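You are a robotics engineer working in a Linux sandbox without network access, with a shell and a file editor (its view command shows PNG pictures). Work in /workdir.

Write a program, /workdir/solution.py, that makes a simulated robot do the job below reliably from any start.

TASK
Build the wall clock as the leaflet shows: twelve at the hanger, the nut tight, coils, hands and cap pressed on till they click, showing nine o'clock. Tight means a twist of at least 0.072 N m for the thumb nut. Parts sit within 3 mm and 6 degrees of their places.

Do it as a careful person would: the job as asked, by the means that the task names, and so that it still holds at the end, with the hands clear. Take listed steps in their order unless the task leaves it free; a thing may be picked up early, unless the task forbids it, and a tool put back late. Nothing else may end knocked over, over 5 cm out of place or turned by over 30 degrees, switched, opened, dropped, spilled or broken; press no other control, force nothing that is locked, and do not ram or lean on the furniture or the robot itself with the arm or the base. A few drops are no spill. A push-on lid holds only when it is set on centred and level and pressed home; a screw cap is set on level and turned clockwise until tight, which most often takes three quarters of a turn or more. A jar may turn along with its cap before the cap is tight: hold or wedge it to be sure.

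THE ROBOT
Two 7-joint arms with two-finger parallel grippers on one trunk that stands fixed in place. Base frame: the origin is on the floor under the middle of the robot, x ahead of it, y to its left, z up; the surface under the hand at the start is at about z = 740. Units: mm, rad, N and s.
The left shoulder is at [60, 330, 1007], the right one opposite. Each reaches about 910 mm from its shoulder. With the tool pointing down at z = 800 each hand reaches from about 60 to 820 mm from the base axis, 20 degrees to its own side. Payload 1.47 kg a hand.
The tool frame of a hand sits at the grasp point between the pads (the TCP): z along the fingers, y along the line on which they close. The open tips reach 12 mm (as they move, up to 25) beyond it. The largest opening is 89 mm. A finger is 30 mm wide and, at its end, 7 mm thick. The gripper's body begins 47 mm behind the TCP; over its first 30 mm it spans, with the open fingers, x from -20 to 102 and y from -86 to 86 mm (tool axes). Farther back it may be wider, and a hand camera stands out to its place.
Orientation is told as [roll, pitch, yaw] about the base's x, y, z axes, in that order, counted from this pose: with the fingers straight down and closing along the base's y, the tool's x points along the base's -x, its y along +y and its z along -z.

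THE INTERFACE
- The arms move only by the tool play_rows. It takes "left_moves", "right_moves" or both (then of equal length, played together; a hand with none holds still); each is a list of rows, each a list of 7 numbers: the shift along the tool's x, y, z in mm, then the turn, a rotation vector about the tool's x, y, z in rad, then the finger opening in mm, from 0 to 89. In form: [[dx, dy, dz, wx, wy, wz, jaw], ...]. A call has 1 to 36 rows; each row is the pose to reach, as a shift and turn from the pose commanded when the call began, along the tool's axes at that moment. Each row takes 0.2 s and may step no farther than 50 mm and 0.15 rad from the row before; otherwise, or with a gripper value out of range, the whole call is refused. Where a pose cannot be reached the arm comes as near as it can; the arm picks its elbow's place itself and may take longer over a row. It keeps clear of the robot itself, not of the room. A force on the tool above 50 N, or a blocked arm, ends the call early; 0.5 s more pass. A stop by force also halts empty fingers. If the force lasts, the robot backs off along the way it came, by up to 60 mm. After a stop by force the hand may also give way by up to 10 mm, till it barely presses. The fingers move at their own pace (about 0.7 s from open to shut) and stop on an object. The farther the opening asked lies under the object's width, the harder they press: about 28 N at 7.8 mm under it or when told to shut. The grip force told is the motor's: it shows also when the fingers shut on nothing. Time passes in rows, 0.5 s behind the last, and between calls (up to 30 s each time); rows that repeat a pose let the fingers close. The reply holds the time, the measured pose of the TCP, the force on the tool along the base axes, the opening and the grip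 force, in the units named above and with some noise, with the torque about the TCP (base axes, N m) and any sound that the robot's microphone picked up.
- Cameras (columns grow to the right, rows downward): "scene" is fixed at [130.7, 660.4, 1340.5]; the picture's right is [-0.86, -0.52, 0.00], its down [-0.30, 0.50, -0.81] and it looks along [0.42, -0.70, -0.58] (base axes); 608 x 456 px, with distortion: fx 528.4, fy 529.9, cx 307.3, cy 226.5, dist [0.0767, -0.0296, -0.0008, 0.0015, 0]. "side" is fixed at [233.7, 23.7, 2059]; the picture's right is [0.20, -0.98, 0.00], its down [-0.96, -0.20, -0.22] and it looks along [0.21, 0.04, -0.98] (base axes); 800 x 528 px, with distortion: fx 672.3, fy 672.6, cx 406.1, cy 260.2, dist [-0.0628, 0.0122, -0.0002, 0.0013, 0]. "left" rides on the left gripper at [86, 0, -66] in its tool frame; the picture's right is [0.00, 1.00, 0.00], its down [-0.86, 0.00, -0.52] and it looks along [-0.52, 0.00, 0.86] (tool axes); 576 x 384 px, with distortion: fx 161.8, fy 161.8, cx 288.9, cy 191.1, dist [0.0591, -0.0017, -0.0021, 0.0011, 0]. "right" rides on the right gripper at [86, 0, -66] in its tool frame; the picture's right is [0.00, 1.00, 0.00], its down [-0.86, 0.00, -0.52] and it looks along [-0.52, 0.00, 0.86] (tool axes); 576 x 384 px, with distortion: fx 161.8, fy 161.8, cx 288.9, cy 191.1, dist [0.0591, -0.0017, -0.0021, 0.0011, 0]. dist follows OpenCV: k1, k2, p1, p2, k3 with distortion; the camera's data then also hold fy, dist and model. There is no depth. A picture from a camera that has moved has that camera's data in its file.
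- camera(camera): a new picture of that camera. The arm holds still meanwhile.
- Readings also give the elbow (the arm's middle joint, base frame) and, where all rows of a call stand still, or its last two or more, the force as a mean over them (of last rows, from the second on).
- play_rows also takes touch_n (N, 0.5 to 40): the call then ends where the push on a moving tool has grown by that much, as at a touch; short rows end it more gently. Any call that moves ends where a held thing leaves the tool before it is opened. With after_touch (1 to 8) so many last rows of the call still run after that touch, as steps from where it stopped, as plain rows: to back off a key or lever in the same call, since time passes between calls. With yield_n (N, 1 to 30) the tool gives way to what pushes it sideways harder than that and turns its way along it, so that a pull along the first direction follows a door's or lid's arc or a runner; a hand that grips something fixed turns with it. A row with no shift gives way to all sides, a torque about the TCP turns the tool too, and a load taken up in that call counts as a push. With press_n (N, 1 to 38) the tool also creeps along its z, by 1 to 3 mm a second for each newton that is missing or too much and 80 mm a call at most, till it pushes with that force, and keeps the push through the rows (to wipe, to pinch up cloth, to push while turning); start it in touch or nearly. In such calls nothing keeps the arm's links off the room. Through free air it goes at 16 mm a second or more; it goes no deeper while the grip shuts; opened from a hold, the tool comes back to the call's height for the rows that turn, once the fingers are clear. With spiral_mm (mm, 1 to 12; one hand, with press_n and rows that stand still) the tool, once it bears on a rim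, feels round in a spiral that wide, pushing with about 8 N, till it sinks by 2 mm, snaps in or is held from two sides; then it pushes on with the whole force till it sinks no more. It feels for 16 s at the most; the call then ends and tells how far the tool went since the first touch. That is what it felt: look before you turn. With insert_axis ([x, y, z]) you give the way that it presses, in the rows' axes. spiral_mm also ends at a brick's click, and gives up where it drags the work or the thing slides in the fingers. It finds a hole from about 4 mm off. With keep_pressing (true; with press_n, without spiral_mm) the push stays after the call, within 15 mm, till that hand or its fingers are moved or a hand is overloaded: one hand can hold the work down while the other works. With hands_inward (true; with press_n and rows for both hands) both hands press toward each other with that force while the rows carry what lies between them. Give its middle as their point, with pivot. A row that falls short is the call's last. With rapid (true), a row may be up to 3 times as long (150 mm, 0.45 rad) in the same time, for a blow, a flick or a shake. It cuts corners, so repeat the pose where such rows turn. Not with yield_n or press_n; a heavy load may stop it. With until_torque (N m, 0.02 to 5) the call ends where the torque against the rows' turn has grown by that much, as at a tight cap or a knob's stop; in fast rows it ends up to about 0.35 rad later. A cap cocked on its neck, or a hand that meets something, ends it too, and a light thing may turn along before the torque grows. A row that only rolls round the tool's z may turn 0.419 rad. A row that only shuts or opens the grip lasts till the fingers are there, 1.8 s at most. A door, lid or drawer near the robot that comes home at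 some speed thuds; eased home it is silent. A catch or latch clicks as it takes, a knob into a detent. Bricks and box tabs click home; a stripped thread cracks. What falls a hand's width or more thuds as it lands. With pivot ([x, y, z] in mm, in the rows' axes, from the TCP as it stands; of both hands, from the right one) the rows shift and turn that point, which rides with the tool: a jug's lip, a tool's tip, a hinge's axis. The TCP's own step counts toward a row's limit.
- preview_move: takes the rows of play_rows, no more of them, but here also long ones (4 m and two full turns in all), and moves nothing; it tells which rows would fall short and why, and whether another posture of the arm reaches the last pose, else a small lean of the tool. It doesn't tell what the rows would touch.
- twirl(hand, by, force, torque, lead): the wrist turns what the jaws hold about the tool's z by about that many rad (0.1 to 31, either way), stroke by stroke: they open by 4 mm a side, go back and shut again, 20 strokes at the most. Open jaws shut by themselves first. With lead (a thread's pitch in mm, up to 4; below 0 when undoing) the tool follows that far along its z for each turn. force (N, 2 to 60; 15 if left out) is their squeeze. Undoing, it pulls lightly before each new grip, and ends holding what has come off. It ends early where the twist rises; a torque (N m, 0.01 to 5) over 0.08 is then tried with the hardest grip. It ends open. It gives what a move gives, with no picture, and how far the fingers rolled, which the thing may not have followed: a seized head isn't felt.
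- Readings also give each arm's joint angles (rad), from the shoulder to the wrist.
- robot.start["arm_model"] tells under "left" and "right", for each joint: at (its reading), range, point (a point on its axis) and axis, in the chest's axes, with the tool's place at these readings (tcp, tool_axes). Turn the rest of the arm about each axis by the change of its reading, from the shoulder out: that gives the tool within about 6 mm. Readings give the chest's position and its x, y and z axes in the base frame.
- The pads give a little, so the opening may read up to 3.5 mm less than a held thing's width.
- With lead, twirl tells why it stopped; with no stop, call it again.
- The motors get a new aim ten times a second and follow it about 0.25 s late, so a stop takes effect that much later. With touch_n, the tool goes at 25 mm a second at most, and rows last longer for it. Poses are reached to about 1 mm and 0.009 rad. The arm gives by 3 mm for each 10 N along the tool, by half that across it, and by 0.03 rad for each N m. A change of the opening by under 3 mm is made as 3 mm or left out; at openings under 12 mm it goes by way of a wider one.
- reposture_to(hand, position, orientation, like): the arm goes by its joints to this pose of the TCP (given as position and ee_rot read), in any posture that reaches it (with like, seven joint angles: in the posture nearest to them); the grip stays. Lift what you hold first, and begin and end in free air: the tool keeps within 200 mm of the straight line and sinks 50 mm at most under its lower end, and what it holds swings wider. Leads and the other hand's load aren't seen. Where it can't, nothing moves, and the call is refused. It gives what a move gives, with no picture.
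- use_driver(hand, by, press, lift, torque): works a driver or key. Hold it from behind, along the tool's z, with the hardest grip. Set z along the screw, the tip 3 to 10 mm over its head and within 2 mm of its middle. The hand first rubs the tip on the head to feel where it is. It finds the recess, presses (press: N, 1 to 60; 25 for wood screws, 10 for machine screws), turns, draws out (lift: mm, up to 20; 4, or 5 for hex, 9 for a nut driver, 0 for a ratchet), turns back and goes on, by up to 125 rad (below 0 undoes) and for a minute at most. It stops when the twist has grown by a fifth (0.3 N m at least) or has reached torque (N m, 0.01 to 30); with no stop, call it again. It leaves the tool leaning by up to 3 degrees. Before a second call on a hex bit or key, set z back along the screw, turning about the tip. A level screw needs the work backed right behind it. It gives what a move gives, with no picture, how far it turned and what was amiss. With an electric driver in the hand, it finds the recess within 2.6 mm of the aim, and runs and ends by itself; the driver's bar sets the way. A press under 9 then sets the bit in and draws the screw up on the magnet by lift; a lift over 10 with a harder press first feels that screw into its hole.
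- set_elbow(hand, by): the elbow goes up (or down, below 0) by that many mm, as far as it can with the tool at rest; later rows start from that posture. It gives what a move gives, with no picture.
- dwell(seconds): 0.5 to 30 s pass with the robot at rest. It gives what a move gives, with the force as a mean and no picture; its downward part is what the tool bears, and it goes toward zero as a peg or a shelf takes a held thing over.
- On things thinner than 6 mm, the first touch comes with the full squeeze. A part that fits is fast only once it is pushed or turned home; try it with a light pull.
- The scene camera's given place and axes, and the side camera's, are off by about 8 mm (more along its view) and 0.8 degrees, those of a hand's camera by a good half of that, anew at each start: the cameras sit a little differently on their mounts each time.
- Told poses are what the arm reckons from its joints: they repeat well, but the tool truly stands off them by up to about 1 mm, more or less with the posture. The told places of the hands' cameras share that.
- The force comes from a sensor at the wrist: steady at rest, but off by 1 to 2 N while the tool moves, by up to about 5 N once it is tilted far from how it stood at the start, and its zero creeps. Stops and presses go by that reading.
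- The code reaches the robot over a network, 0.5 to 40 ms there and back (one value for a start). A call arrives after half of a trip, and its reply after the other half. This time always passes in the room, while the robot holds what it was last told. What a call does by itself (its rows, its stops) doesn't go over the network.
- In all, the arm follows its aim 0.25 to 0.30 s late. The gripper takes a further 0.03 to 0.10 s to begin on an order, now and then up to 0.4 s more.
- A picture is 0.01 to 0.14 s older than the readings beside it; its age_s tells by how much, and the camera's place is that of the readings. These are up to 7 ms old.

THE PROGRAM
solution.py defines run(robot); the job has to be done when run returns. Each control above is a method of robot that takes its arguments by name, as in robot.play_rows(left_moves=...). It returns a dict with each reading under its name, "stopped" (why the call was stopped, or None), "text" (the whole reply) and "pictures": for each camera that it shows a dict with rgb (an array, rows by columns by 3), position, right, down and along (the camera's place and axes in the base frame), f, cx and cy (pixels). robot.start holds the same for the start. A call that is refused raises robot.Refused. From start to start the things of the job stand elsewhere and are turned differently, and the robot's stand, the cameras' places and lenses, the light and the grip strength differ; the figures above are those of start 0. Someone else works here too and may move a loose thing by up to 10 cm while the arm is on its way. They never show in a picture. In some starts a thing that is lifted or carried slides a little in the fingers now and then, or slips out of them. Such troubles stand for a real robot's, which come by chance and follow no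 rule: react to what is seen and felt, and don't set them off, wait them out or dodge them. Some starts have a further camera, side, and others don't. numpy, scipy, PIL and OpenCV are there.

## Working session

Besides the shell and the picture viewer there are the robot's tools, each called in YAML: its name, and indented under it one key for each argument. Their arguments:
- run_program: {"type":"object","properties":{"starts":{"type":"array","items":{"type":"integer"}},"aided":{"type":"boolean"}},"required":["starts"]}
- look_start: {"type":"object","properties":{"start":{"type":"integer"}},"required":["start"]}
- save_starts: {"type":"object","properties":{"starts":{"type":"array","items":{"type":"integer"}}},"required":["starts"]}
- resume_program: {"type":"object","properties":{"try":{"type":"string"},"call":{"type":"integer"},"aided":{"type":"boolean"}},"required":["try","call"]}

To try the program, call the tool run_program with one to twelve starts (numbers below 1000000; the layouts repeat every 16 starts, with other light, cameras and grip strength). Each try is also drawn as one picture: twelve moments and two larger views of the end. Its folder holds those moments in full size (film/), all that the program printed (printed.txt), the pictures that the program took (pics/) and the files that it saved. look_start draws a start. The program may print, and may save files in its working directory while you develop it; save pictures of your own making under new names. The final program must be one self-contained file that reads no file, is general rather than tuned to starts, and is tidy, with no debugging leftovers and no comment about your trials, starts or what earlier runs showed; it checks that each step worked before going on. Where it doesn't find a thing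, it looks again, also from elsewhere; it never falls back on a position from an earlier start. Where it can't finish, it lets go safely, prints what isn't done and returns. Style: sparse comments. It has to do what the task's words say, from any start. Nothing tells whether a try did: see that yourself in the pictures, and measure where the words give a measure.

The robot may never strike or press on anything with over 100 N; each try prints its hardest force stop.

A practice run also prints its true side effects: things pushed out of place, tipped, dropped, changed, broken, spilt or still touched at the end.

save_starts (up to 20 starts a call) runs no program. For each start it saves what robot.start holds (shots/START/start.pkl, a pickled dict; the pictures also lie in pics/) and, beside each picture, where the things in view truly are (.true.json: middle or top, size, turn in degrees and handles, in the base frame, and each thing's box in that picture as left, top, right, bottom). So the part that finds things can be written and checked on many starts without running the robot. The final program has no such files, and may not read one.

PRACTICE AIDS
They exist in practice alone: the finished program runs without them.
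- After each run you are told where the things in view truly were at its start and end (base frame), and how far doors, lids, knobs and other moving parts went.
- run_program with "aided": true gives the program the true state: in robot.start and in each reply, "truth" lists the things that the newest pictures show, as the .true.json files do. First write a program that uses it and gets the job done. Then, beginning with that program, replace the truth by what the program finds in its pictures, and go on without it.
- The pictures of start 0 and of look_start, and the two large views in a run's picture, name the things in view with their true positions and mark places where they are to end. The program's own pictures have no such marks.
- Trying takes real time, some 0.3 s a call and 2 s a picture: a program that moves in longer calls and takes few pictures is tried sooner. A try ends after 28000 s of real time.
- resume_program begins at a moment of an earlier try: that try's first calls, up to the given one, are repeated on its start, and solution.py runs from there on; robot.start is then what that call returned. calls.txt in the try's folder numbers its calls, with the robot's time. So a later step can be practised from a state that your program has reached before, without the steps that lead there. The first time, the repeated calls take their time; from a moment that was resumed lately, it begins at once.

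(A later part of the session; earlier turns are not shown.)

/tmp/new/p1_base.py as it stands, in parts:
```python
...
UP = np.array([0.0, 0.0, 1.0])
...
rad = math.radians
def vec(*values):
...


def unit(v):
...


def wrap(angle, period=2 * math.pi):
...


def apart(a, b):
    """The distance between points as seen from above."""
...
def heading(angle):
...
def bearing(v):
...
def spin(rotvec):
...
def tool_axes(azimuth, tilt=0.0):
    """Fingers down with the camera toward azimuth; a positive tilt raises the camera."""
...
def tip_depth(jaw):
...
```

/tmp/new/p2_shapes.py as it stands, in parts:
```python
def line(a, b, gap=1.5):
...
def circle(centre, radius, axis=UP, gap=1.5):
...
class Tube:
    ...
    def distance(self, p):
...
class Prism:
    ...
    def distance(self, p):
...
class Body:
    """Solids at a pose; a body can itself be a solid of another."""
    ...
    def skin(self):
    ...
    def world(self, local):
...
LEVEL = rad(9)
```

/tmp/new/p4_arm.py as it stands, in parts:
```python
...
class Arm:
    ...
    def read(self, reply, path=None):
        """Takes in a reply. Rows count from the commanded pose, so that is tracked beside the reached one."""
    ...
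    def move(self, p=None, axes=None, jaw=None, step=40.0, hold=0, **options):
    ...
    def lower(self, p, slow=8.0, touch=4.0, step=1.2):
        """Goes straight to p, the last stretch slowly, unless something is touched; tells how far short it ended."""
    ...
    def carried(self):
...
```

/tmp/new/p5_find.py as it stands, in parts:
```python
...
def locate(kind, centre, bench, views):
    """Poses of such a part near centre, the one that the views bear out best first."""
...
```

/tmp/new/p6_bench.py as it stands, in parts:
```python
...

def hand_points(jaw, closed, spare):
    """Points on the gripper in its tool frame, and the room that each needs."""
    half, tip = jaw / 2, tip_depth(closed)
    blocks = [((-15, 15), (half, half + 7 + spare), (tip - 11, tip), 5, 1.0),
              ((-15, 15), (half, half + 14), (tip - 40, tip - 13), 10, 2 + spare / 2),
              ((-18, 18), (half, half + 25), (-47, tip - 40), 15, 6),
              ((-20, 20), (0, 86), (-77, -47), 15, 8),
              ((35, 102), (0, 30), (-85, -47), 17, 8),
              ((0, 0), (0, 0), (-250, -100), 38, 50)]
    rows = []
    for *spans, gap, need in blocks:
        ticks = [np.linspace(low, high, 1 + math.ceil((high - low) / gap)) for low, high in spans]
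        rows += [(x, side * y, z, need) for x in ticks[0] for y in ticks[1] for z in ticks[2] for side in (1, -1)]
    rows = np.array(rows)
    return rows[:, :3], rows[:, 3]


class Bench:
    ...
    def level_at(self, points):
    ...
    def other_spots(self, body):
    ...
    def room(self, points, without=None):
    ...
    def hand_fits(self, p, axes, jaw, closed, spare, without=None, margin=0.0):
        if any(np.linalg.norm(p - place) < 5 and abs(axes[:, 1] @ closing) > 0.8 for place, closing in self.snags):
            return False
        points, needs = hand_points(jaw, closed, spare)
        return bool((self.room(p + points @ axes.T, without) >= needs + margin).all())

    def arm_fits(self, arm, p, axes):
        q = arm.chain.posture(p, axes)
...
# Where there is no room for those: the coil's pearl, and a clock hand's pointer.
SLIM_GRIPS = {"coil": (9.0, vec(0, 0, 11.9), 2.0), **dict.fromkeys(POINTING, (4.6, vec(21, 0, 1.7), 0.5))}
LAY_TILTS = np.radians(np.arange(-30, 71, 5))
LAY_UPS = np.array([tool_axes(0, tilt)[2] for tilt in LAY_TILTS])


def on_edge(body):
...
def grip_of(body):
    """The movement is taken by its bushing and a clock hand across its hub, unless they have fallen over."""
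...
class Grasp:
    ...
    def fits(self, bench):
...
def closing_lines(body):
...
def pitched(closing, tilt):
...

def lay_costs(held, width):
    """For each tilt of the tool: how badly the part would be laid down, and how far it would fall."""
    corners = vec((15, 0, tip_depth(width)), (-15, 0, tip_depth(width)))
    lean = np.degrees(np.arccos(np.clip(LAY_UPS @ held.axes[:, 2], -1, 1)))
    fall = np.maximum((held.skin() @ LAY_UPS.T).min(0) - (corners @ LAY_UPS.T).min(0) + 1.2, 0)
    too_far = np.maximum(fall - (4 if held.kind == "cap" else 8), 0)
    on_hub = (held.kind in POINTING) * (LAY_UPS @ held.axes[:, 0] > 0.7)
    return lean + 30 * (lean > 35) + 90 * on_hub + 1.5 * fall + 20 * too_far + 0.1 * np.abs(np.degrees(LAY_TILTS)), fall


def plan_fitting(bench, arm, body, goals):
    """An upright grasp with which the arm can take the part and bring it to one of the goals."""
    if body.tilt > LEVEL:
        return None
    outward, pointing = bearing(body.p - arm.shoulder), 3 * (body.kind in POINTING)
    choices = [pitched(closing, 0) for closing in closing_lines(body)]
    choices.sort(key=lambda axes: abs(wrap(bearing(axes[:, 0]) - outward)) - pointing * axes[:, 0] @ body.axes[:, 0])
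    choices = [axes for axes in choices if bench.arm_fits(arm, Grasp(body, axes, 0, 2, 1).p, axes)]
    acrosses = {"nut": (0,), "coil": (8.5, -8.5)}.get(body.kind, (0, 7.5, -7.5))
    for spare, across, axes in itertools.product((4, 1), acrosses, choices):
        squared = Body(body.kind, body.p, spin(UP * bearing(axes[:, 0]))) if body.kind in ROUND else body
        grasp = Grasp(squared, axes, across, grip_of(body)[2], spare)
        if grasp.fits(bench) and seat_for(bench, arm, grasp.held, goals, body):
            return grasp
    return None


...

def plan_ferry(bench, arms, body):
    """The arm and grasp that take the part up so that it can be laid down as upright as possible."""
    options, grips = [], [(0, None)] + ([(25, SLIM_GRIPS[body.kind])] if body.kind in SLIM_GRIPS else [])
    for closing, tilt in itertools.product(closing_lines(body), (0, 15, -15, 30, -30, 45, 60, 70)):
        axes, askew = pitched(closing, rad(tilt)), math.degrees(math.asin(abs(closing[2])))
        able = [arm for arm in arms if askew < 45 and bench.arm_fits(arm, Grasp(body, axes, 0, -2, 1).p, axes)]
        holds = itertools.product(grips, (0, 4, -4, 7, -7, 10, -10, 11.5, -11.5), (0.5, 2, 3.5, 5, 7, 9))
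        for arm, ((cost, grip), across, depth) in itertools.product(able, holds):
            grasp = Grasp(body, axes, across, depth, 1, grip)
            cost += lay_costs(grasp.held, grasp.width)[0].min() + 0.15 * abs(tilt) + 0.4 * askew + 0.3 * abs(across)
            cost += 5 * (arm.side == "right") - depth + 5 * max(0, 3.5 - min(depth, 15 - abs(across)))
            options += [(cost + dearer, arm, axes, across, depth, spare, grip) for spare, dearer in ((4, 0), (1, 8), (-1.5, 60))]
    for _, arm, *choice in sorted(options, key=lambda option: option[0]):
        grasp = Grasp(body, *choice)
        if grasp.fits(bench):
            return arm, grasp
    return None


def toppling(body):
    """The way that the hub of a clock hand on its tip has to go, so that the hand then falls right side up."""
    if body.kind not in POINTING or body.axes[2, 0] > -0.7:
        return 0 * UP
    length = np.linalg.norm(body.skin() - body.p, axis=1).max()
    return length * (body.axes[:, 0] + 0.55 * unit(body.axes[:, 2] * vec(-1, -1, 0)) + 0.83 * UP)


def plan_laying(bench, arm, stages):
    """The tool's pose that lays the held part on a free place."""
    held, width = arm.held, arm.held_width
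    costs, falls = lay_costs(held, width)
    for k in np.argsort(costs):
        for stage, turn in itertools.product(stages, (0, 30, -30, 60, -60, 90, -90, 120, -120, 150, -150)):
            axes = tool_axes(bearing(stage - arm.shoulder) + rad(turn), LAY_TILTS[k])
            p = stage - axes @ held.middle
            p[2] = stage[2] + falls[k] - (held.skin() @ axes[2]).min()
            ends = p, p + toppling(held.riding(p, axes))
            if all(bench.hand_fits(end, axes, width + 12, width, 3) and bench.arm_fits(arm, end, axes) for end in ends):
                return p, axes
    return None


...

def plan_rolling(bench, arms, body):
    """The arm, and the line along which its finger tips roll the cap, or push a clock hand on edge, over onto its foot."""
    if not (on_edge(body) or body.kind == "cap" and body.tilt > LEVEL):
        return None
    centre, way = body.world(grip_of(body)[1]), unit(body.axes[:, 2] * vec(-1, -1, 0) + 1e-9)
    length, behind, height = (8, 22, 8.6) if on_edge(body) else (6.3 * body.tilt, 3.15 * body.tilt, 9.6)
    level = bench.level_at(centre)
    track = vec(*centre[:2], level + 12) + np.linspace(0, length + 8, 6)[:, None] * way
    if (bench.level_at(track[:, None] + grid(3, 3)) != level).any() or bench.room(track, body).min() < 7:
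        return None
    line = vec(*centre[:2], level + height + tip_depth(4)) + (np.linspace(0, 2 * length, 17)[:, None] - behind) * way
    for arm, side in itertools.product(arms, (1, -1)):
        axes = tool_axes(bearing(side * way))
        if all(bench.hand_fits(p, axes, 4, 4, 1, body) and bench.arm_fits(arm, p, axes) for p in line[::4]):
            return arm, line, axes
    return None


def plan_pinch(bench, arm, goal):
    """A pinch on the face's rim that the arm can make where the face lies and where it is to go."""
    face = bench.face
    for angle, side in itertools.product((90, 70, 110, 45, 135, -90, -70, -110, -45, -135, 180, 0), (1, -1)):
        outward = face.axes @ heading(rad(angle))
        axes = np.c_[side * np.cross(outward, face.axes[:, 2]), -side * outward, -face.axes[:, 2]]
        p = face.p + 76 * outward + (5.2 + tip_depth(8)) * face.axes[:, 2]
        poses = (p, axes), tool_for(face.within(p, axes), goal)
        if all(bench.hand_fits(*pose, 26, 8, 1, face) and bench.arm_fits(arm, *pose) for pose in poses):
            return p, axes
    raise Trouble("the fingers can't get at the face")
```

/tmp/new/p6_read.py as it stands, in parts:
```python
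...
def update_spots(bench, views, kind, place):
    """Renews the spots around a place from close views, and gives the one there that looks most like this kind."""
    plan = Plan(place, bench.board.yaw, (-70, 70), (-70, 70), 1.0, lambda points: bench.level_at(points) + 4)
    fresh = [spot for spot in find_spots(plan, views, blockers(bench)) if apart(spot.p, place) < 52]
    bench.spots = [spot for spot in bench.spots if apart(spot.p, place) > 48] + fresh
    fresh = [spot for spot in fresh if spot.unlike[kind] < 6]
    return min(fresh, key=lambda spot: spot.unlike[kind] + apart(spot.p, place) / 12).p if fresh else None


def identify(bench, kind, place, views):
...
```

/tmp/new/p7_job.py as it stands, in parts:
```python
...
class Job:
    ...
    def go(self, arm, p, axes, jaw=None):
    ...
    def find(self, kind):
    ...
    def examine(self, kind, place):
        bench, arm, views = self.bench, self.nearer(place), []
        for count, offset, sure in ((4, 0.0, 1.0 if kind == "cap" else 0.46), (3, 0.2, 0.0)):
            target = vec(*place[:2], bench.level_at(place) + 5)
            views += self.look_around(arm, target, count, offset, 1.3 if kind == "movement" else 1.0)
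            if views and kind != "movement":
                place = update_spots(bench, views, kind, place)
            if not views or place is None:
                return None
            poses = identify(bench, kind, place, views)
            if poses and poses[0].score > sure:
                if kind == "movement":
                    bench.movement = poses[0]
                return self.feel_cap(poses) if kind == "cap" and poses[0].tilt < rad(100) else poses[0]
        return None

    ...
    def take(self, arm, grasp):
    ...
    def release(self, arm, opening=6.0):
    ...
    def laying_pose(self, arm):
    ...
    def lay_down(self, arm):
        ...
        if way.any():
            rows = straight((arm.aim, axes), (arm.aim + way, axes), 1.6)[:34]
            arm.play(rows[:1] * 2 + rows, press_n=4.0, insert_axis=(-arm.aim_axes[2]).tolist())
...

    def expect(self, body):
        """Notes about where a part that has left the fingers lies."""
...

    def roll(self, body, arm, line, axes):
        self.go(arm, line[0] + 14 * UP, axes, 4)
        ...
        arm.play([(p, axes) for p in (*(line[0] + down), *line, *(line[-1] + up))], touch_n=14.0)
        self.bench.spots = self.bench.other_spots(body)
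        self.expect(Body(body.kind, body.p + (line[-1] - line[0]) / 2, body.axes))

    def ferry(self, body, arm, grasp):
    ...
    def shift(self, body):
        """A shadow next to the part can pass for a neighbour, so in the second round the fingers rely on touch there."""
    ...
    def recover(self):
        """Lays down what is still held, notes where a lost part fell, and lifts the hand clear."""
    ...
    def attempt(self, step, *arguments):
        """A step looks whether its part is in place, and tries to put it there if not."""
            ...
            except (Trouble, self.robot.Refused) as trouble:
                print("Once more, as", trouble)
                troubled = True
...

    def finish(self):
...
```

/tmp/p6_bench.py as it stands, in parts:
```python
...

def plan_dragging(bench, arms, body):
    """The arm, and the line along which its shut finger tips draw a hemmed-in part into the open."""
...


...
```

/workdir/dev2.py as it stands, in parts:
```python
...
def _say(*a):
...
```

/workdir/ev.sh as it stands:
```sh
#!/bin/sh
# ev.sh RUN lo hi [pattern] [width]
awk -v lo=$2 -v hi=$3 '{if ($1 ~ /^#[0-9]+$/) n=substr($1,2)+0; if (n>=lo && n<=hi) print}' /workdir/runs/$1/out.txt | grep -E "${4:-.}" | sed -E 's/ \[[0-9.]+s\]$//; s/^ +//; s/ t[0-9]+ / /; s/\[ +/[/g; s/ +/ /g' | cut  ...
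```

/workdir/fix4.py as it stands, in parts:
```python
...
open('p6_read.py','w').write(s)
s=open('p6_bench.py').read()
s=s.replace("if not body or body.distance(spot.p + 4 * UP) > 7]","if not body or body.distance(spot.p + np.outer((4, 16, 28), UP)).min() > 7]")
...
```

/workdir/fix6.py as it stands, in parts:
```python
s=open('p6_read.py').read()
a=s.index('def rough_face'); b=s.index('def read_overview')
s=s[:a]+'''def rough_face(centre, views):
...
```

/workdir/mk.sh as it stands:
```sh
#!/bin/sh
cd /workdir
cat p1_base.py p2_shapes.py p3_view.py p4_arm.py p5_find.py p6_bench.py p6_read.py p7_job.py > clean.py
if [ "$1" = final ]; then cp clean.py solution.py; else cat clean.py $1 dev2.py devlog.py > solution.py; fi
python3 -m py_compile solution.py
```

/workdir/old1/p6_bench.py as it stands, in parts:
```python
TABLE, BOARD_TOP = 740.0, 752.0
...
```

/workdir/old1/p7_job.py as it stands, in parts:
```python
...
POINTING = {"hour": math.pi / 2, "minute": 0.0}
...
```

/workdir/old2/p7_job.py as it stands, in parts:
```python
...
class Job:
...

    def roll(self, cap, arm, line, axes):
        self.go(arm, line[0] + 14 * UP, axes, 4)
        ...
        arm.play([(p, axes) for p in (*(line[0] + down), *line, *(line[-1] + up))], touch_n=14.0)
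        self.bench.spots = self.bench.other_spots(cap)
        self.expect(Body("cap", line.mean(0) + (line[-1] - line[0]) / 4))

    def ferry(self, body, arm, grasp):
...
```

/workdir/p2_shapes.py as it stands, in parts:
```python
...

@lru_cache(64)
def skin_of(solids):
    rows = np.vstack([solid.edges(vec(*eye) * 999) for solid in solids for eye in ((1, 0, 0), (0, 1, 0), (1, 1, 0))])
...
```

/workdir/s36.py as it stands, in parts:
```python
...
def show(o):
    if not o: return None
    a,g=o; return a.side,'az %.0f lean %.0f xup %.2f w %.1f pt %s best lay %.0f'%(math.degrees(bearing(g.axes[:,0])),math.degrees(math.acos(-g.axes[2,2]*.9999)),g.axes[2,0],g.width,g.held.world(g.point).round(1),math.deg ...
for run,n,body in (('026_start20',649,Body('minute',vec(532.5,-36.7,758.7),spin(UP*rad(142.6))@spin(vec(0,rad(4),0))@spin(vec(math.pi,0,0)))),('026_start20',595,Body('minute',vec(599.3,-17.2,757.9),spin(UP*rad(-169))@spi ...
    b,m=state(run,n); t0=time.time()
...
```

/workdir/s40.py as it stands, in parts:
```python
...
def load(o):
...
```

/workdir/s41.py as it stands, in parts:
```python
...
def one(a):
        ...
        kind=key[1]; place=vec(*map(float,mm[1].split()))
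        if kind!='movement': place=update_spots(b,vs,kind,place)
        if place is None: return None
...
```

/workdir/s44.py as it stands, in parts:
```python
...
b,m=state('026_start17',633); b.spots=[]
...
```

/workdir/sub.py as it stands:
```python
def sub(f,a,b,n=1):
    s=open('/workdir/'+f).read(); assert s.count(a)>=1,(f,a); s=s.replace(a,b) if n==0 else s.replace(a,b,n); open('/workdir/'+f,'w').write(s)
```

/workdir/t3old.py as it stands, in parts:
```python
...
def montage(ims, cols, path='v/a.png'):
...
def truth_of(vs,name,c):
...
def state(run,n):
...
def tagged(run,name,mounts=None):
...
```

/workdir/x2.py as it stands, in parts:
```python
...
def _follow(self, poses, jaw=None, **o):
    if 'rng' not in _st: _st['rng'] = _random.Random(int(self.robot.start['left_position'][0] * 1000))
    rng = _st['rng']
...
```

```bash
cd /workdir && python3 - <<'E'
import pickle,numpy as np
a={(o['run'],o['n']):o for o in pickle.load(open('r_old.pkl','rb'))}; b={(o['run'],o['n']):o for o in pickle.load(open('r_new.pkl','rb'))}
for k in a:
    if k in b and a[k]['err']<5 and (np.linalg.norm((a[k]['e']-b[k]['e'])[:2])>0.5 or a[k]['sc']<0.36): print(k,a[k]['kind'],a[k]['T'],a[k]['e'].round(1),b[k]['e'].round(1),'%.2f %.2f'%(a[k]['sc'],b[k]['sc']),round(a[k]['tilt']),round(b[k]['tilt']))
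E
time OMP_NUM_THREADS=1 python3 s44.py
```

```text
('019_start2', 502) coil 0 [-0.7 -0.6  0.2] [-0.8 -0.1  0.2] 0.55 0.58 0 0
('021_start11', 102) cap 0 [1.3 0.3 0.2] [ 0.7  0.3 -0.3] 0.41 0.42 60 0
('021_start11', 134) cap 0 [0.9 1.  0.1] [ 1.3  0.6 -0.3] 0.38 0.40 60 0
('021_start6', 193) cap 70 [0.  0.5 0.3] [ 0.2 -0.1 -0.3] 0.48 0.49 75 0
('024_start15', 734) cap 0 [-0.1  0.  -0.3] [41.2 38.2 -0.3] 0.50 0.19 0 0
('025_start19', 92) movement 0 [-0.2  0.1  0.3] [-0.2  0.1  0.3] 0.26 0.26 0 0
('025_start20', 315) coil 0 [0.  0.5 0.2] [ 0.1 -0.1  0.2] 0.56 0.64 0 0
('025_start20', 661) coil 0 [ 0.4 -1.1  0.2] [ 0.  -0.8  0.2] 0.57 0.66 0 0
('025_start20', 854) coil 0 [-0.5 -0.1  0.2] [0.2 0.4 0.2] 0.55 0.62 0 0
('025_start20', 890) coil 0 [-0.6 -0.8  0.2] [ 0.1 -0.7  0.2] 0.60 0.66 0 0
('025_start20', 1126) coil 0 [0.7 0.1 0.2] [ 0.7 -0.4  0.2] 0.55 0.66 0 0
('025_start20', 1161) coil 0 [ 1.5 -0.1  0.2] [ 0.9 -0.3  0.2] 0.62 0.66 0 0
('025_start20', 1198) coil 0 [-0.5 -1.2  0.2] [-0.1 -0.7  0.2] 0.59 0.65 0 0
('025_start20', 1315) coil 0 [ 1.4 -0.5  0.2] [ 0.7 -0.7  0.2] 0.54 0.62 0 0
('025_start20', 1580) coil 0 [ 0.5 -0.1  0.2] [ 0.5 -0.6  0.2] 0.54 0.67 0 0
('025_start20', 1873) coil 0 [ 0.4 -0.6  0.2] [ 0.  -1.1  0.2] 0.54 0.64 0 0
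('026_start20', 401) coil 0 [0.2 0.8 1.8] [-0.1 -0.1  0.2] 0.46 0.55 18 0
('026_start21', 648) coil 0 [-0.7 -1.6  0.2] [-0.7 -0.9  0.2] 0.29 0.29 0 0
coil none: [] special: [(9.0, 4), (9.0, 4), (9.0, 4), (9.0, 4), (9.0, 4), (9.0, 4)] max t 25
nut none: [(60, 24), (58, 28)] special: [(21.6, -1.5), (21.6, -1.5), (21.6, -1.5)] max t 49
cap none: [(65, 21)] special: [(12.8, -1.5), (12.8, -1.5)] max t 45
hour none: [(26, 0), (21, -22), (63, -28), (21, -43), (44, -18)] special: [(4.6, 4), (4.6, -1.5), (4.6, 4), (13.8, -1.5), (4.6, 4), (4.6, 4), (13.8, -1.5), (4.6, -1.5), (4.6, 4), (13.8, -1.5)] max t 9
minute none: [(26, 0), (21, -22), (63, -28), (66, -32), (21, -43)] special: [(4.6, 4), (4.6, -1.5), (4.6, 4), (11.8, -1.5), (4.6, 4), (4.6, 4), (11.8, -1.5), (4.6, -1.5), (11.8, -1.5)] max t 9
real	7m24.504s
user	14m39.029s
sys	0m0.150s
```

```bash
cd /workdir && python3 - <<'E'
from sub import sub
sub('p6_bench.py','''def hand_points(jaw, closed, spare):''','''@lru_cache(64)
def hand_points(jaw, closed, spare):''')
E
cat > s45.py <<'E'
exec(open('s44.py').read().split("def one")[0])
ims=[]
for kind in ('hour','minute'):
  for seed in range(24):
    rng=np.random.default_rng(seed)
    while True:
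        r,an=72*math.sqrt(rng.random()),rng.uniform(0,6.28); p=b.face.world(r*heading(an)+4*UP)
        body=Body(kind,p,spin(UP*rng.uniform(0,6.28)))
        if b.face.distance(body.skin()+0.3*UP).min()>0.1 and body.distance(b.face.skin()-0.3*UP).min()>0: break
    if (round(r),round(math.degrees(wrap(an,math.pi/2)))) in [(26, 0), (21, -22), (63, -28), (21, -43), (44, -18),(66,-32)] and (kind=='minute' or round(r)==44):
        im=np.full((340,340,3),255,np.uint8)
        for P,c in ((b.face.skin(),(0,0,0)),(body.skin(),(255,0,0))):
            for q in (P-b.face.p)[:,:2]*2+170: cv2.circle(im,tuple(q.round().astype(int)),1,c,-1)
        ims.append(im)
montage(ims,4)
b,m=state('024_start15',734); G=tagged('024_start15','examine'); ns=[v for v in G.values() if v[-1]==734][0]; vs=[lv('024_start15',k,m) for k in ns]
t=truth_of(vs,'pearl cap',vs[0].tcp); print(t); 
mm=re.search(r'#734 t\d+ examine \w+ at \[([^\]]+)\]',open(f'runs/024_start15/out.txt').read()); pl=update_spots(b,vs,'cap',vec(*map(float,mm[1].split()))); print(mm[1],pl,[(s.p.round(),round(s.unlike['cap'],1)) for s in b.spots])
print([(p.p.round(1),round(p.score,2)) for p in locate('cap',pl,b,vs)[:3]])
E
python3 s45.py; ./ev.sh 024_start15 715 740 'examine|locate|TEST' 200
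```

```text
{'name': 'pearl cap', 'centre': [518.0, 141.0, 786.0], 'size': [13.0, 13.0, 11.0], 'yaw': 78.0, 'tilt': 0, 'foot_top_z': [780.0, 791.0]}
557. 141. 780. [559.42 177.64 780.  ] [(array([556., 232., 752.]), np.float64(2.1)), (array([644., 177., 752.]), np.float64(2.2)), (array([507., 109., 780.]), 2.5), (array([519., 141., 780.]), 2.5), (array([559., 178., 780.]), 2.5)]
[(array([559.2, 179.2, 780. ]), np.float64(0.19)), (array([555.2, 176.8, 785.4]), np.float64(0.18)), (array([555.4, 176.8, 784.1]), np.float64(0.16))]
#728 locate cap p[517.8 141. 780. ] yaw 60.8 tilt 0 sc 0.50 | err [-0.2 -0. -0.3] T0
#734 locate cap p[517.9 141. 780. ] yaw 76.1 tilt 0 sc 0.50 | err [-0.1 0. -0.3] T0
#734 examine cap at [557. 141. 780.] -> cap p[517.9 141. 780. ] yaw 76.1 tilt 0 sc 0.50 | err [-0.1 0. -0.3] T0
```

View /workdir/v/a.png

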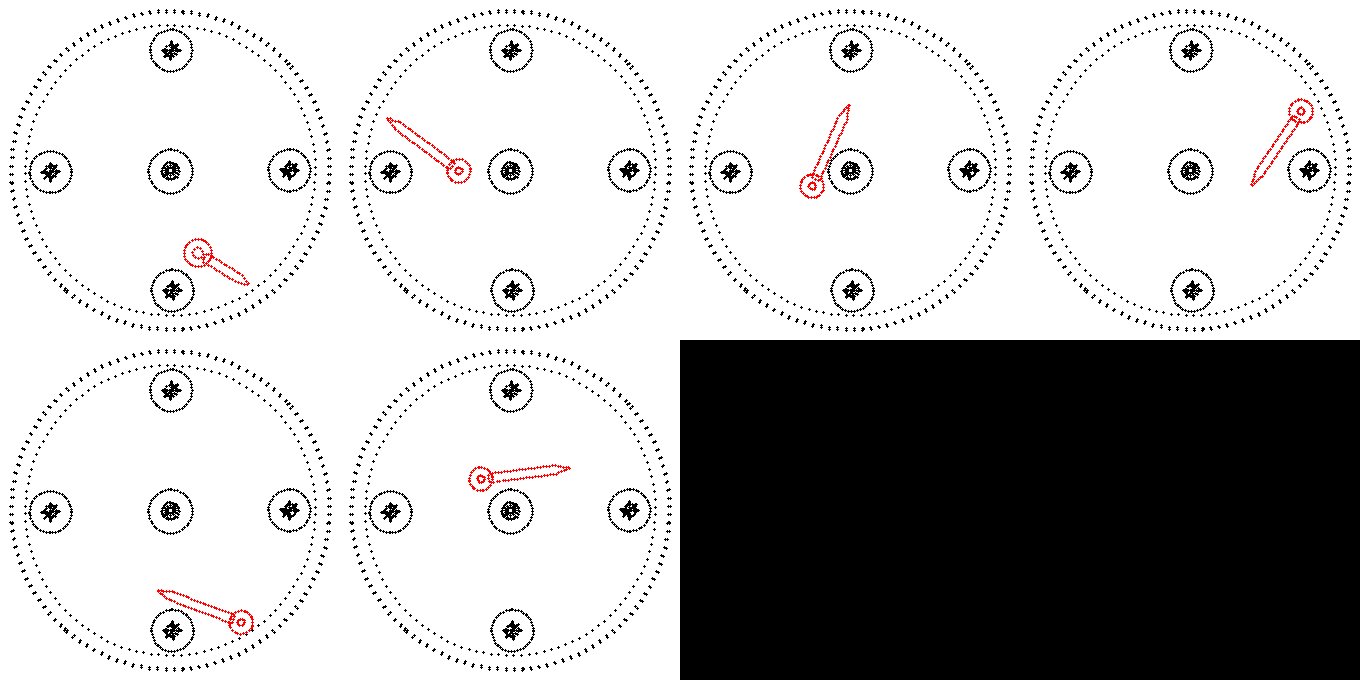

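```bash
cd /workdir && python3 - <<'E'
from sub import sub
sub('p6_bench.py','''SLIM_GRIPS = {"coil": (9.0, vec(0, 0, 11.9), 2.0), **dict.fromkeys(POINTING, (4.6, vec(21, 0, 1.7), 0.5))}
''','''SLIM_GRIPS = {"coil": [(9.0, vec(0, 0, 11.9), 2.0)], "hour": [(4.6, vec(21, 0, 1.7), 0.5)],
              "minute": [(4.5, vec(along, 0, 1.7), 0.5) for along in (21, 35)]}
''')
s=open('p6_bench.py').read()
a=s.index('def plan_ferry'); b=s.index('def toppling')
s=s[:a]+'''def plan_ferry(bench, arms, body):
    """The arm and grasp that take the part up so that it can be laid down as upright as possible."""
    options, lines, usual = [], closing_lines(body), grip_of(body)
    ways = [(0, usual, line) for line in lines] + [(25, grip, line) for grip in SLIM_GRIPS.get(body.kind, ()) for line in lines]
    if body.kind in POINTING and not on_edge(body):
        ways += [(25, usual, spin(body.axes[:, 2] * rad(turn)) @ line) for line in lines for turn in (25, -25, 50, -50)]
    for (dearer, grip, closing), tilt in itertools.product(ways, (0, 15, -15, 30, -30, 45, 60, 70)):
        axes, askew = pitched(closing, rad(tilt)), math.degrees(math.asin(abs(closing[2])))
        able = [arm for arm in arms if askew < 45 and bench.arm_fits(arm, Grasp(body, axes, 0, -2, 1, grip).p, axes)]
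        for arm, across, depth in itertools.product(able, (0, 4, -4, 7, -7, 10, -10, 11.5, -11.5), (0.5, 2, 3.5, 5, 7, 9)):
            grasp = Grasp(body, axes, across, depth, 1, grip)
            if grasp.p[2] + tip_depth(grasp.width) * axes[2, 2] > TABLE:
                cost = dearer + lay_costs(grasp.held, grasp.width)[0].min() + 0.15 * abs(tilt) + 0.4 * askew + 0.3 * abs(across)
                cost += 5 * (arm.side == "right") - depth + 5 * max(0, 3.5 - min(depth, 15 - abs(across)))
                options += [(cost + more, arm, axes, across, depth, spare, grip) for spare, more in ((4, 0), (1, 8), (-1.5, 60))]
    for _, arm, *choice in sorted(options, key=lambda option: option[0]):
        grasp = Grasp(body, *choice)
        if grasp.fits(bench):
            return arm, grasp
    return None


'''.replace('''            if grasp.p[2] + tip_depth(grasp.width) * axes[2, 2] > TABLE:
                cost = dearer + lay_costs(grasp.held, grasp.width)[0].min() + 0.15 * abs(tilt) + 0.4 * askew + 0.3 * abs(across)
                cost += 5 * (arm.side == "right") - depth + 5 * max(0, 3.5 - min(depth, 15 - abs(across)))
                options +=''','''            cost = dearer + lay_costs(grasp.held, grasp.width)[0].min() + 0.15 * abs(tilt) + 0.4 * askew + 0.3 * abs(across)
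            cost += 5 * (arm.side == "right") - depth + 5 * max(0, 3.5 - min(depth, 15 - abs(across)))
            options +=''')+s[b:]
open('p6_bench.py','w').write(s)
sub('p6_bench.py','''        points, needs = hand_points(jaw, closed, spare)
        return bool((self.room(p + points @ axes.T, without) >= needs + margin).all())
''','''        points, needs = hand_points(jaw, closed, spare)
        points, needs = p + points @ axes.T, needs + margin
        return bool((points[:, 2] - self.level_at(points) >= needs).all() and (self.room(points, without) >= needs).all())
'''.replace('''(points[:, 2] - self.level_at(points) >= needs).all() and ''','''(points[:, 2] - self.level_at(points) >= needs - 1e-6).all() and '''))
sub('p6_read.py','''    """Renews the spots around a place from close views, and gives the one there that looks most like this kind."""''','''    """Renews the spots around a place from close views, and gives those there that look most like this kind."""''')
sub('p6_read.py','''    return min(fresh, key=lambda spot: spot.unlike[kind] + apart(spot.p, place) / 12).p if fresh else None
''','''    return [spot.p for spot in sorted(fresh, key=lambda spot: spot.unlike[kind] + apart(spot.p, place) / 12)[:3]]
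''')
sub('p7_job.py','''            if views and kind != "movement":
                place = update_spots(bench, views, kind, place)
            if not views or place is None:
                return None
            poses = identify(bench, kind, place, views)
''','''            places = views and ([place] if kind == "movement" else update_spots(bench, views, kind, place))
            if not places:
                return None
            poses = next(filter(None, (identify(bench, kind, place, views) for place in places)), None)
            place = poses[0].middle if poses else places[0]
''')
sub('s41.py',"place=update_spots(b,vs,kind,place)","place=(update_spots(b,vs,kind,place)+[None])[0]")
E
git diff --stat 2>/dev/null | tail -1
cat > x3.py <<'E'


def run(robot):
    job = Job(robot)
    job.attempt(job.prepare)
    rng = np.random.default_rng(int(robot.start['left_position'][0] * 100))
    for k in range(6):
        kind = ('minute', 'hour', 'minute')[k % 3]
        for step in range(7):
            try:
                body = job.find(kind)
                if step == 0:
                    if k % 3 < 2 and body.tilt < LEVEL:
                        fake = Body(kind, body.p + 6.3 * UP, body.axes @ spin(vec(math.pi, 0, 0)))
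                        _say('MESS flip'); job.ferry(fake, *plan_ferry(job.bench, job.arms, fake))
                    else:
                        arm, g = plan_ferry(job.bench, job.arms, body); job.take(arm, g)
                        p, axes = job.laying_pose(arm)
                        job.go(arm, p + 75 * UP, axes); arm.move(axes=spin(arm.carried.axes[:, 0] * rng.choice([-1, 1]) * 0.8) @ axes)
                        _say('MESS drop'); job.expect(job.release(arm, 20))
                elif body.tilt < LEVEL:
                    _say('RIGHTED in', step - 1); break
                else:
                    job.shift(body)
            except Trouble as t:
                print('Once more', t); job.recover()
    job.finish()
E
sed -n '/def hand_fits/,/def arm_fits/p' p6_bench.py
```

```text
    def hand_fits(self, p, axes, jaw, closed, spare, without=None, margin=0.0):
        if any(np.linalg.norm(p - place) < 5 and abs(axes[:, 1] @ closing) > 0.8 for place, closing in self.snags):
            return False
        points, needs = hand_points(jaw, closed, spare)
        points, needs = p + points @ axes.T, needs + margin
        return bool((points[:, 2] - self.level_at(points) >= needs - 1e-6).all() and (self.room(points, without) >= needs).all())

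    def arm_fits(self, arm, p, axes):
```

```bash
cd /workdir && sed -i 's/ >= needs - 1e-6)/ >= needs)/' p6_bench.py && ./mk.sh x3.py && python3 s36.py && grep -n "^_run0\|^def run" solution.py
```

```text
026_start20 649 None ('right', 'az -37 lean 30 xup -0.50 w 11.8 pt [11.5  0.  24.4] best lay 70') 1.1s
   lay [401. -35. 781.] [-0.23  0.91 -0.34] [395. -12. 783.] 76.0 [  3.35 -13.27  -6.23]
026_start20 595 ('left', array([[594.,   8., 785.],
       [598.,  -8., 785.]])) ('left', 'az -169 lean 1 xup 0.00 w 6.5 pt [-0.  -0.  21.2] best lay 0') 0.5s
   lay [502. -12. 779.] [ 0.  0. -1.] [504. -10. 758.] 90.0 [0. 0. 0.]
026_start17 633 None ('left', 'az -142 lean 1 xup 0.00 w 4.6 pt [ 4.   0.  24.1] best lay 0') 4.0s
   lay [527.  -8. 778.] [ 0.  0. -1.] [547. -22. 752.] 0.0 [0. 0. 0.]
1803:def run(robot):
1818:def run(robot):
1914:_run0 = run
1915:def run(robot):
1963:def run(robot):
```

run_program:
  starts: [20,8]
  aided: true

```text
start 20: the program ran to its end; ended at 491 s after 203 calls; force stops 0; side effects: none; picture: runs/027_start20/film.png
truly, at the start (base frame, mm): clock movement middle [714.0, -14.0, 776.0], turned -5.0 degrees; pink clock face middle [593.0, 335.0, 768.0], turned -140.0 degrees; hour coil middle [420.0, -5.0, 748.0], turned -25.0 degrees; hour coil middle [409.0, -71.0, 748.0], turned -153.0 degrees; hour coil middle [543.0, 15.0, 760.0], turned -90.0 degrees; hour coil middle [543.0, -45.0, 760.0], turned -90.0 degrees; thumb nut middle [543.0, -105.0, 756.0], turned -90.0 degrees; hour hand middle [610.0, -22.0, 755.0], turned -98.0 degrees; minute hand middle [665.0, -101.0, 755.0], turned -43.0 degrees; pearl cap middle [523.0, -155.0, 746.0], turned 96.0 degrees; clock case middle [571.0, 140.0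, 769.0], turned -90.0 degrees; green work board middle [593.0, 140.0, 757.0], turned -90.0 degrees
truly, at the end (base frame, mm): clock movement middle [714.0, -14.0, 776.0], turned -5.0 degrees; pink clock face middle [593.0, 335.0, 768.0], turned -140.0 degrees; hour coil middle [420.0, -5.0, 748.0], turned -25.0 degrees; hour coil middle [409.0, -71.0, 748.0], turned -153.0 degrees; hour coil middle [543.0, 15.0, 760.0], turned -90.0 degrees; hour coil middle [543.0, -45.0, 760.0], turned -90.0 degrees; thumb nut middle [543.0, -105.0, 756.0], turned -90.0 degrees; hour hand middle [479.0, -28.0, 755.0], turned -160.0 degrees; minute hand middle [448.0, 40.0, 743.0], turned -177.0 degrees; pearl cap middle [523.0, -155.0, 746.0], turned 96.0 degrees; clock case middle [571.0, 140.0, 769.0], turned -90.0 degrees; green work board middle [593.0, 140.0, 757.0], turned -90.0 degrees; clock leaflet middle [870.0, 100.0, 873.0], turned -87.0 degrees
#79 Once more the left arm stopped short
#203 Traceback (most recent call last):
  File "solution.py", line 1923, in run
    try: _run0(robot)
         ~~~~~^^^^^^^
  File "solution.py", line 1830, in run
    _say('MESS flip'); job.ferry(fake, *plan_ferry(job.bench, job.arms, fake))
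                       ~~~~~~~~~^^^^^^^^^^^^^^^^^^^^^^^^^^^^^^^^^^^^^^^^^^^^^^
TypeError: Value after * must be an iterable, not NoneType

start 8: the program ran to its end; ended at 999 s after 357 calls; force stops 0; side effects: none; picture: runs/027_start8/film.png
truly, at the start (base frame, mm): clock movement middle [733.0, 7.0, 776.0], turned 12.0 degrees; pink clock face middle [643.0, 335.0, 768.0], turned -140.0 degrees; hour coil middle [514.0, 9.0, 760.0], turned -94.0 degrees; hour coil middle [548.0, -71.0, 760.0], turned 31.0 degrees; hour coil middle [593.0, 15.0, 760.0], turned -90.0 degrees; hour coil middle [593.0, -45.0, 760.0], turned -90.0 degrees; thumb nut middle [593.0, -105.0, 756.0], turned -90.0 degrees; hour hand middle [631.0, -29.0, 755.0], turned 94.0 degrees; minute hand middle [738.0, -104.0, 755.0], turned -60.0 degrees; pearl cap middle [599.0, -179.0, 746.0], turned -72.0 degrees; clock case middle [621.0, 140.0, 769.0], turned -90.0 degrees; green work board middle [643.0, 140.0, 757.0], turned -90.0 degrees
truly, at the end (base frame, mm): clock movement middle [733.0, 7.0, 776.0], turned 12.0 degrees; pink clock face middle [643.0, 335.0, 768.0], turned -140.0 degrees; hour coil middle [514.0, 9.0, 760.0], turned -94.0 degrees; hour coil middle [548.0, -71.0, 760.0], turned 31.0 degrees; hour coil middle [593.0, 15.0, 760.0], turned -90.0 degrees; hour coil middle [593.0, -45.0, 760.0], turned -90.0 degrees; thumb nut middle [593.0, -105.0, 756.0], turned -90.0 degrees; hour hand middle [424.0, -80.0, 743.0], turned -42.0 degrees; minute hand middle [406.0, 27.0, 743.0], turned -85.0 degrees; pearl cap middle [599.0, -179.0, 746.0], turned -72.0 degrees
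```

```bash
cd /workdir && for r in 027_start20 027_start8; do echo == $r; ./ev.sh $r 40 999 'examine|MESS|RIGHT|Once|plan_ferry|plan_lay|roll' 190 | sed -E 's/examine (hour|minute) at \[[^]]*\] -> /EX /; s/ -> (minute|hour) p.*yaw [-0-9.]+ tilt ([0-9]+) sc 0.00.*/ tilt \2/'; done
```

```text
== 027_start20
#55 EX minute p[650.4 -114.8 752. ] yaw 47.5 tilt 0 sc 0.54 | err [-1.1 1. 0.5] T0 dyaw 0.5
#55 MESS flip
#55 plan_ferry right az -132 lean 30 x_up -0.50 pt [11.5 -0. 22.5] jaw 12
#63 plan_laying [351.5 -164.8 773.5] z_axis [0.27 0.51 -0.82] tilt 115
Once more the left arm stopped short
#88 EX minute p[357.7 -145.3 740. ] yaw -101.0 tilt 0 sc 0.66 | err [-0.1 -1. 0.5] T0 dyaw -0.0
#88 RIGHTED in 1
#96 EX hour p[608.1 -35.2 752. ] yaw 82.0 tilt 0 sc 0.65 | err [-0.2 -0.8 0.5] T0 dyaw 0.0
#96 MESS flip
#96 plan_ferry left az -98 lean 15 x_up -0.26 pt [10. -0. 24.4] jaw 26
#101 plan_laying [475.1 -30.1 780.8] z_axis [0.87 0.34 -0.34] tilt 95
#117 EX hour p[466.8 -38.1 759.8] yaw 47.0 tilt 180 sc 0.57 | err [0.3 -1. 1.3] T180 dyaw -0.0
#117 plan_ferry left az -133 lean 30 x_up -0.50 pt [10. -0. 24.4] jaw 26
#124 plan_laying [473.3 -30.8 780.9] z_axis [0.87 0.34 -0.34] tilt 80
#142 EX hour p[467.8 -33.1 752. ] yaw 20.5 tilt 0 sc 0.74 | err [0.5 -0.8 0.5] T0 dyaw 0.5
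#142 RIGHTED in 1
#150 EX minute p[357.6 -145.3 740. ] yaw -100.8 tilt 0 sc 0.64 | err [-0.1 -1. 0.5] T0 dyaw 0.2
#150 plan_ferry left az 79 lean 0 x_up 0.00 pt [0. 0. 22.9] jaw 24
#155 plan_laying [373.8 29.3 766.5] z_axis [0. 0. -1.] tilt 0
#157 MESS drop
#167 EX None
#195 EX minute p[447.2 60. 740. ] yaw -87.1 tilt 0 sc 0.63 | err [0.2 0.1 0.5] T0 dyaw -0.1
#195 RIGHTED in 0
#203 EX minute p[447.1 60.1 740. ] yaw -87.1 tilt 0 sc 0.60 | err [0.2 0.1 0.5] T0 dyaw -0.1
#203 MESS flip
#203 plan_ferry None None
_say('MESS flip'); job.ferry(fake, *plan_ferry(job.bench, job.arms, fake))
== 027_start8
#55 EX minute p[721.1 -113.9 752. ] yaw 29.6 tilt 0 sc 0.55 | err [0.5 -0. 0.5] T0 dyaw -0.4
#55 MESS flip
#55 plan_ferry right az -150 lean 15 x_up -0.26 pt [10. -0. 24.4] jaw 24
#61 plan_laying [443.9 -134.5 783.3] z_axis [0. 0.94 -0.34] tilt 95
#78 EX minute p[446.6 -169.3 745.9] yaw 75.3 tilt 91 sc 0.55 | err [0.3 -0.2 -0. ] T90 dyaw -89.7
#81 roll left [422.2 -163. 773.1] -> [437.7 -167. 773.1] stopped None
#89 EX minute p[459.3 -172.1 745.9] yaw 83.1 tilt 91 sc 0.55 | err [0.2 0.1 -0.1] T90 dyaw -89.9
#92 roll left [434.3 -169. 773.1] -> [450.1 -170.9 773.1] stopped None
#100 EX minute p[472.5 -173.3 746.1] yaw 92.2 tilt 93 sc 0.54 | err [-0.7 0.4 -0.1] T90 dyaw -89.8
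#103 roll left [447.3 -174.4 773.1] -> [463.3 -173.7 773.1] stopped None
#111 EX minute p[486.4 -171.2 746.2] yaw 105.4 tilt 93 sc 0.55 | err [-0.2 0.1 -0.1] T90 dyaw -89.6
#114 roll left [462.2 -178. 773.1] -> [477.6 -173.7 773.1] stopped None
#122 EX minute p[498.8 -166.7 746.1] yaw 114.1 tilt 92 sc 0.57 | err [-0.5 0.1 -0.1] T90 dyaw -89.9
#125 roll left [475.9 -177. 773.1] -> [490.4 -170.4 773.1] stopped None
#133 EX minute p[510.7 -160.5 745.9] yaw 122.0 tilt 91 sc 0.51 | err [-0.8 0.5 -0.1] T90 dyaw -90.0
#138 roll left [489.4 -173.9 773.1] -> [502.9 -165.4 773.1] stopped None
#148 EX hour p[630. -16.7 752. ] yaw -86.2 tilt 0 sc 0.65 | err [-0.1 -0.1 0.5] T0 dyaw -0.2
#148 MESS flip
#148 plan_ferry left az 94 lean 15 x_up -0.26 pt [10. -0. 24.4] jaw 26
#154 plan_laying [434.7 -42. 768.8] z_axis [0.9 0.28 -0.34] tilt 95
#167 EX hour p[413.2 -46.3 746.3] yaw 23.3 tilt 180 sc 0.56 | err [-0.3 -0.4 -0.2] T180 dyaw -0.7
#167 plan_ferry left az -157 lean 15 x_up -0.26 pt [10. 0. 24.4] jaw 26
#172 plan_laying [419.7 -56. 770.1] z_axis [0.87 0.24 -0.42] tilt 100
#186 EX hour p[435.1 -92.7 746.9] yaw 98.0 tilt 90 sc 0.56 | err [-0.1 -0.1 -0.5] T90 dyaw 0.0
#190 roll left [460.1 -89.2 773.1] -> [444.3 -91.4 773.1] stopped None
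#198 EX hour p[424.6 -94. 740. ] yaw 91.0 tilt 0 sc 0.65 | err [0.4 0.5 0.5] T0 dyaw -0.0
#198 RIGHTED in 2
#208 EX minute p[521.2 -151.9 745.9] yaw 146.9 tilt 90 sc 0.55 | err [-0.4 0.1 -0.1] T90 dyaw -90.1
#208 plan_ferry right az 148 lean 60 x_up 0.87 pt [-10. -0. 24.2] jaw 14
#219 plan_laying [447.4 -16.3 805. ] z_axis [0. 0. -1.] tilt 90
#221 MESS drop
#232 EX minute p[458.8 -77.4 740. ] yaw 95.7 tilt 0 sc 0.54 | err [-0.2 0.5 0.5] T0 dyaw -0.3
#232 RIGHTED in 0
#240 EX minute p[458.8 -77.5 740. ] yaw 95.7 tilt 0 sc 0.63 | err [-0.2 0.4 0.5] T0 dyaw -0.3
#240 MESS flip
#240 plan_ferry left az -84 lean 30 x_up -0.50 pt [11.5 0. 22.5] jaw 16
#245 plan_laying [424.5 -1.6 774.2] z_axis [0.42 -0.39 -0.82] tilt 115
#258 EX minute p[438.4 -10.6 740. ] yaw 137.4 tilt 0 sc 0.62 | err [-0.4 -0.1 0.5] T0 dyaw 0.4
#258 RIGHTED in 0
#266 EX hour p[424.5 -94. 740. ] yaw 90.9 tilt 0 sc 0.65 | err [0.3 0.5 0.5] T0 dyaw -0.1
#266 MESS flip
#266 plan_ferry left az -89 lean 15 x_up -0.26 pt [10. 0. 24.4] jaw 26
#273 plan_laying [404.6 -128.2 770.1] z_axis [0.89 0.14 -0.42] tilt 100
#289 EX hour p[395.8 -123.9 746.4] yaw -13.7 tilt 179 sc 0.59 | err [-0. 0.2 -0.1] T180 dyaw 0.3
#289 plan_ferry left az 166 lean 15 x_up -0.26 pt [11.5 0. 24.4] jaw 26
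#296 plan_laying [398.8 -76.1 771.7] z_axis [0.52 -0.63 -0.57] tilt 110
#312 EX hour p[432.8 -88.5 740. ] yaw 137.8 tilt 0 sc 0.55 | err [-0.5 -0.1 0.5] T0 dyaw -0.2
#312 RIGHTED in 1
#320 EX minute p[438.4 -10.6 740. ] yaw 137.4 tilt 0 sc 0.65 | err [-0.3 -0. 0.5] T0 dyaw 0.4
#320 plan_ferry left az -43 lean 0 x_up 0.00 pt [0. 0. 22.9] jaw 24
#325 plan_laying [455.5 32.1 766.2] z_axis [0. 0. -1.] tilt 0
#327 MESS drop
#337 EX minute p[459.7 -0.5 746.9] yaw 135.1 tilt 174 sc 0.57 | err [-0. 0.6 0. ] T175 dyaw -179.9
#337 plan_ferry left az -45 lean 4 x_up 0.00 pt [0. -0. 24.4] jaw 24
#342 plan_laying [427.2 33.6 791.6] z_axis [0.86 0.37 -0.34] tilt 106
#355 EX minute p[386.1 25.4 740. ] yaw 5.1 tilt 0 sc 0.61 | err [0. 0.1 0.5] T0 dyaw 0.1
#355 RIGHTED in 1
```

```bash
cd /workdir && python3 - <<'E'
from sub import sub
old=open('old2/p6_bench.py').read(); s=open('p6_bench.py').read()
a=s.index('def plan_rolling'); b=s.index('def plan_pinch')
s=s[:a]+old[old.index('def plan_rolling'):old.index('def plan_dragging')]+s[b:]
open('p6_bench.py','w').write(s)
sub('p7_job.py','''    def roll(self, body, arm, line, axes):''','''    def roll(self, cap, arm, line, axes):''')
sub('p7_job.py','''        self.bench.spots = self.bench.other_spots(body)
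        self.expect(Body(body.kind, body.p + (line[-1] - line[0]) / 2, body.axes))
''','''        self.bench.spots = self.bench.other_spots(cap)
        self.expect(Body("cap", line.mean(0) + (line[-1] - line[0]) / 4))
''')
sub('p6_bench.py','''LAY_TILTS = np.radians(np.arange(-30, 71, 5))
LAY_UPS = np.array([tool_axes(0, tilt)[2] for tilt in LAY_TILTS])
''','''LAY_AXES = np.array([tool_axes(0, rad(tilt)) for tilt in range(-30, 71, 5)]
                    + [spin(vec(rad(roll), 0, 0)) @ tool_axes(0) for roll in (40, -40)])
''')
s=open('p6_bench.py').read()
a=s.index('def lay_costs'); b=s.index('def plan_fitting')
s=s[:a]+'''def lay_costs(held, width):
    """For each way to hold the tool: how badly the part would be laid down, and how far it would fall."""
    ups = LAY_AXES[:, 2]
    corners = vec(*itertools.product((15, -15), (width / 2 + 13, -width / 2 - 13), [tip_depth(width)]))
    lean, slant = np.degrees(np.arccos(np.clip([ups @ held.axes[:, 2], -ups[:, 2]], -1, 1)))
    fall = np.maximum((held.skin() @ ups.T).min(0) - (corners @ ups.T).min(0) + 1.2, 0)
    too_far = np.maximum(fall - (4 if held.kind == "cap" else 8), 0)
    if held.kind in POINTING:
        rising = ups @ held.axes[:, 0]
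        lean = np.where(rising < -0.9, 70 + lean / 4, lean + 90 * (rising > 0.7))
    return lean + 30 * (lean > 35) + 1.5 * fall + 20 * too_far + 0.1 * slant, fall


'''+s[b:]
open('p6_bench.py','w').write(s)
sub('p6_bench.py','''            axes = tool_axes(bearing(stage - arm.shoulder) + rad(turn), LAY_TILTS[k])
''','''            axes = spin(UP * (bearing(stage - arm.shoulder) + rad(turn))) @ LAY_AXES[k]
''')
sub('p6_bench.py','''0.55 * unit(body.axes[:, 2] * vec(-1, -1, 0)) + 0.83 * UP)''','''0.68 * unit(body.axes[:, 2] * vec(-1, -1, 0)) + 0.73 * UP)''')
sub('p6_bench.py','''[(25, grip, line) for grip in SLIM''','''[(40, grip, line) for grip in SLIM''')
sub('p6_bench.py','''[(25, usual, spin(body.axes[:, 2] * rad(turn)) @ line) for line in lines for turn in (25, -25, 50, -50)]''','''[(40, usual, spin(body.axes[:, 2] * rad(turn)) @ line) for line in lines for turn in (25, -25, 50, -50, 90)]''')
sub('p6_bench.py','''(0.5, 2, 3.5, 5, 7, 9)):''','''(-1, 0.5, 2, 3.5, 5, 7, 9)):''')
sub('p7_job.py','''(arm.aim + way, axes), 1.6)[:34]''','''(arm.aim + way, axes), 1.7)[:34]''')
sub('s36.py',"math.degrees(LAY_TILTS[lay_costs(g.held,g.width)[0].argmin()])","lay_costs(g.held,g.width)[0].argmin()*5-30")
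sub('s36.py',"('026_start17',633,","('027_start20',203,Body('minute',vec(447.1,60.1,740),spin(UP*rad(-87.1)))),('026_start17',633,")
sub('x3.py','''                        _say('MESS flip'); job.ferry(fake, *plan_ferry(job.bench, job.arms, fake))
''','''                        _say('MESS flip'); job.shift(fake)
''')
sub('x3.py','''                        job.go(arm, p + 75 * UP, axes); arm.move(axes=spin(arm.carried.axes[:, 0] * rng.choice([-1, 1]) * 0.8) @ axes)
''','''                        job.go(arm, p + 70 * UP, axes); arm.move(axes=spin(arm.carried.axes[:, 0] * rng.choice([-1, 1]) * 1.15) @ axes); arm.lower(arm.aim - 22 * UP)
''')
sub('x3.py',"if k % 3 < 2 and body.tilt < LEVEL:","if k < 2 and body.tilt < LEVEL:")
E
python3 s36.py; ./mk.sh x3.py
```

```text
026_start20 649 None ('left', 'az -37 lean 1 xup 0.00 w 11.8 pt [-0.   0.  22.9] best lay 70') 1.3s
   lay [377. -11. 790.] [ 0.91  0.24 -0.34] [395.  -6. 784.] 106.00000000000001 [-41.05 -10.83 -10.28]
026_start20 595 None ('left', 'az -169 lean 15 xup 0.26 w 6.5 pt [-10.   -0.   21.2] best lay 80') 0.5s
   lay [511. -19. 785.] [ 0.  0. -1.] [505. -10. 764.] 90.0 [0. 0. 0.]
027_start20 203 None ('left', 'az -177 lean 1 xup 0.00 w 11.8 pt [-11.5   0.   25.9] best lay 0') 3.2s
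   lay [622. -23. 781.] [ 0.  0. -1.] [612. -17. 752.] 0.0 [0. 0. 0.]
026_start17 633 None ('left', 'az -142 lean 1 xup 0.00 w 4.6 pt [ 4.   0.  24.1] best lay 0') 6.2s
   lay [527.  -8. 778.] [ 0.  0. -1.] [547. -22. 752.] 0.0 [0. 0. 0.]
```

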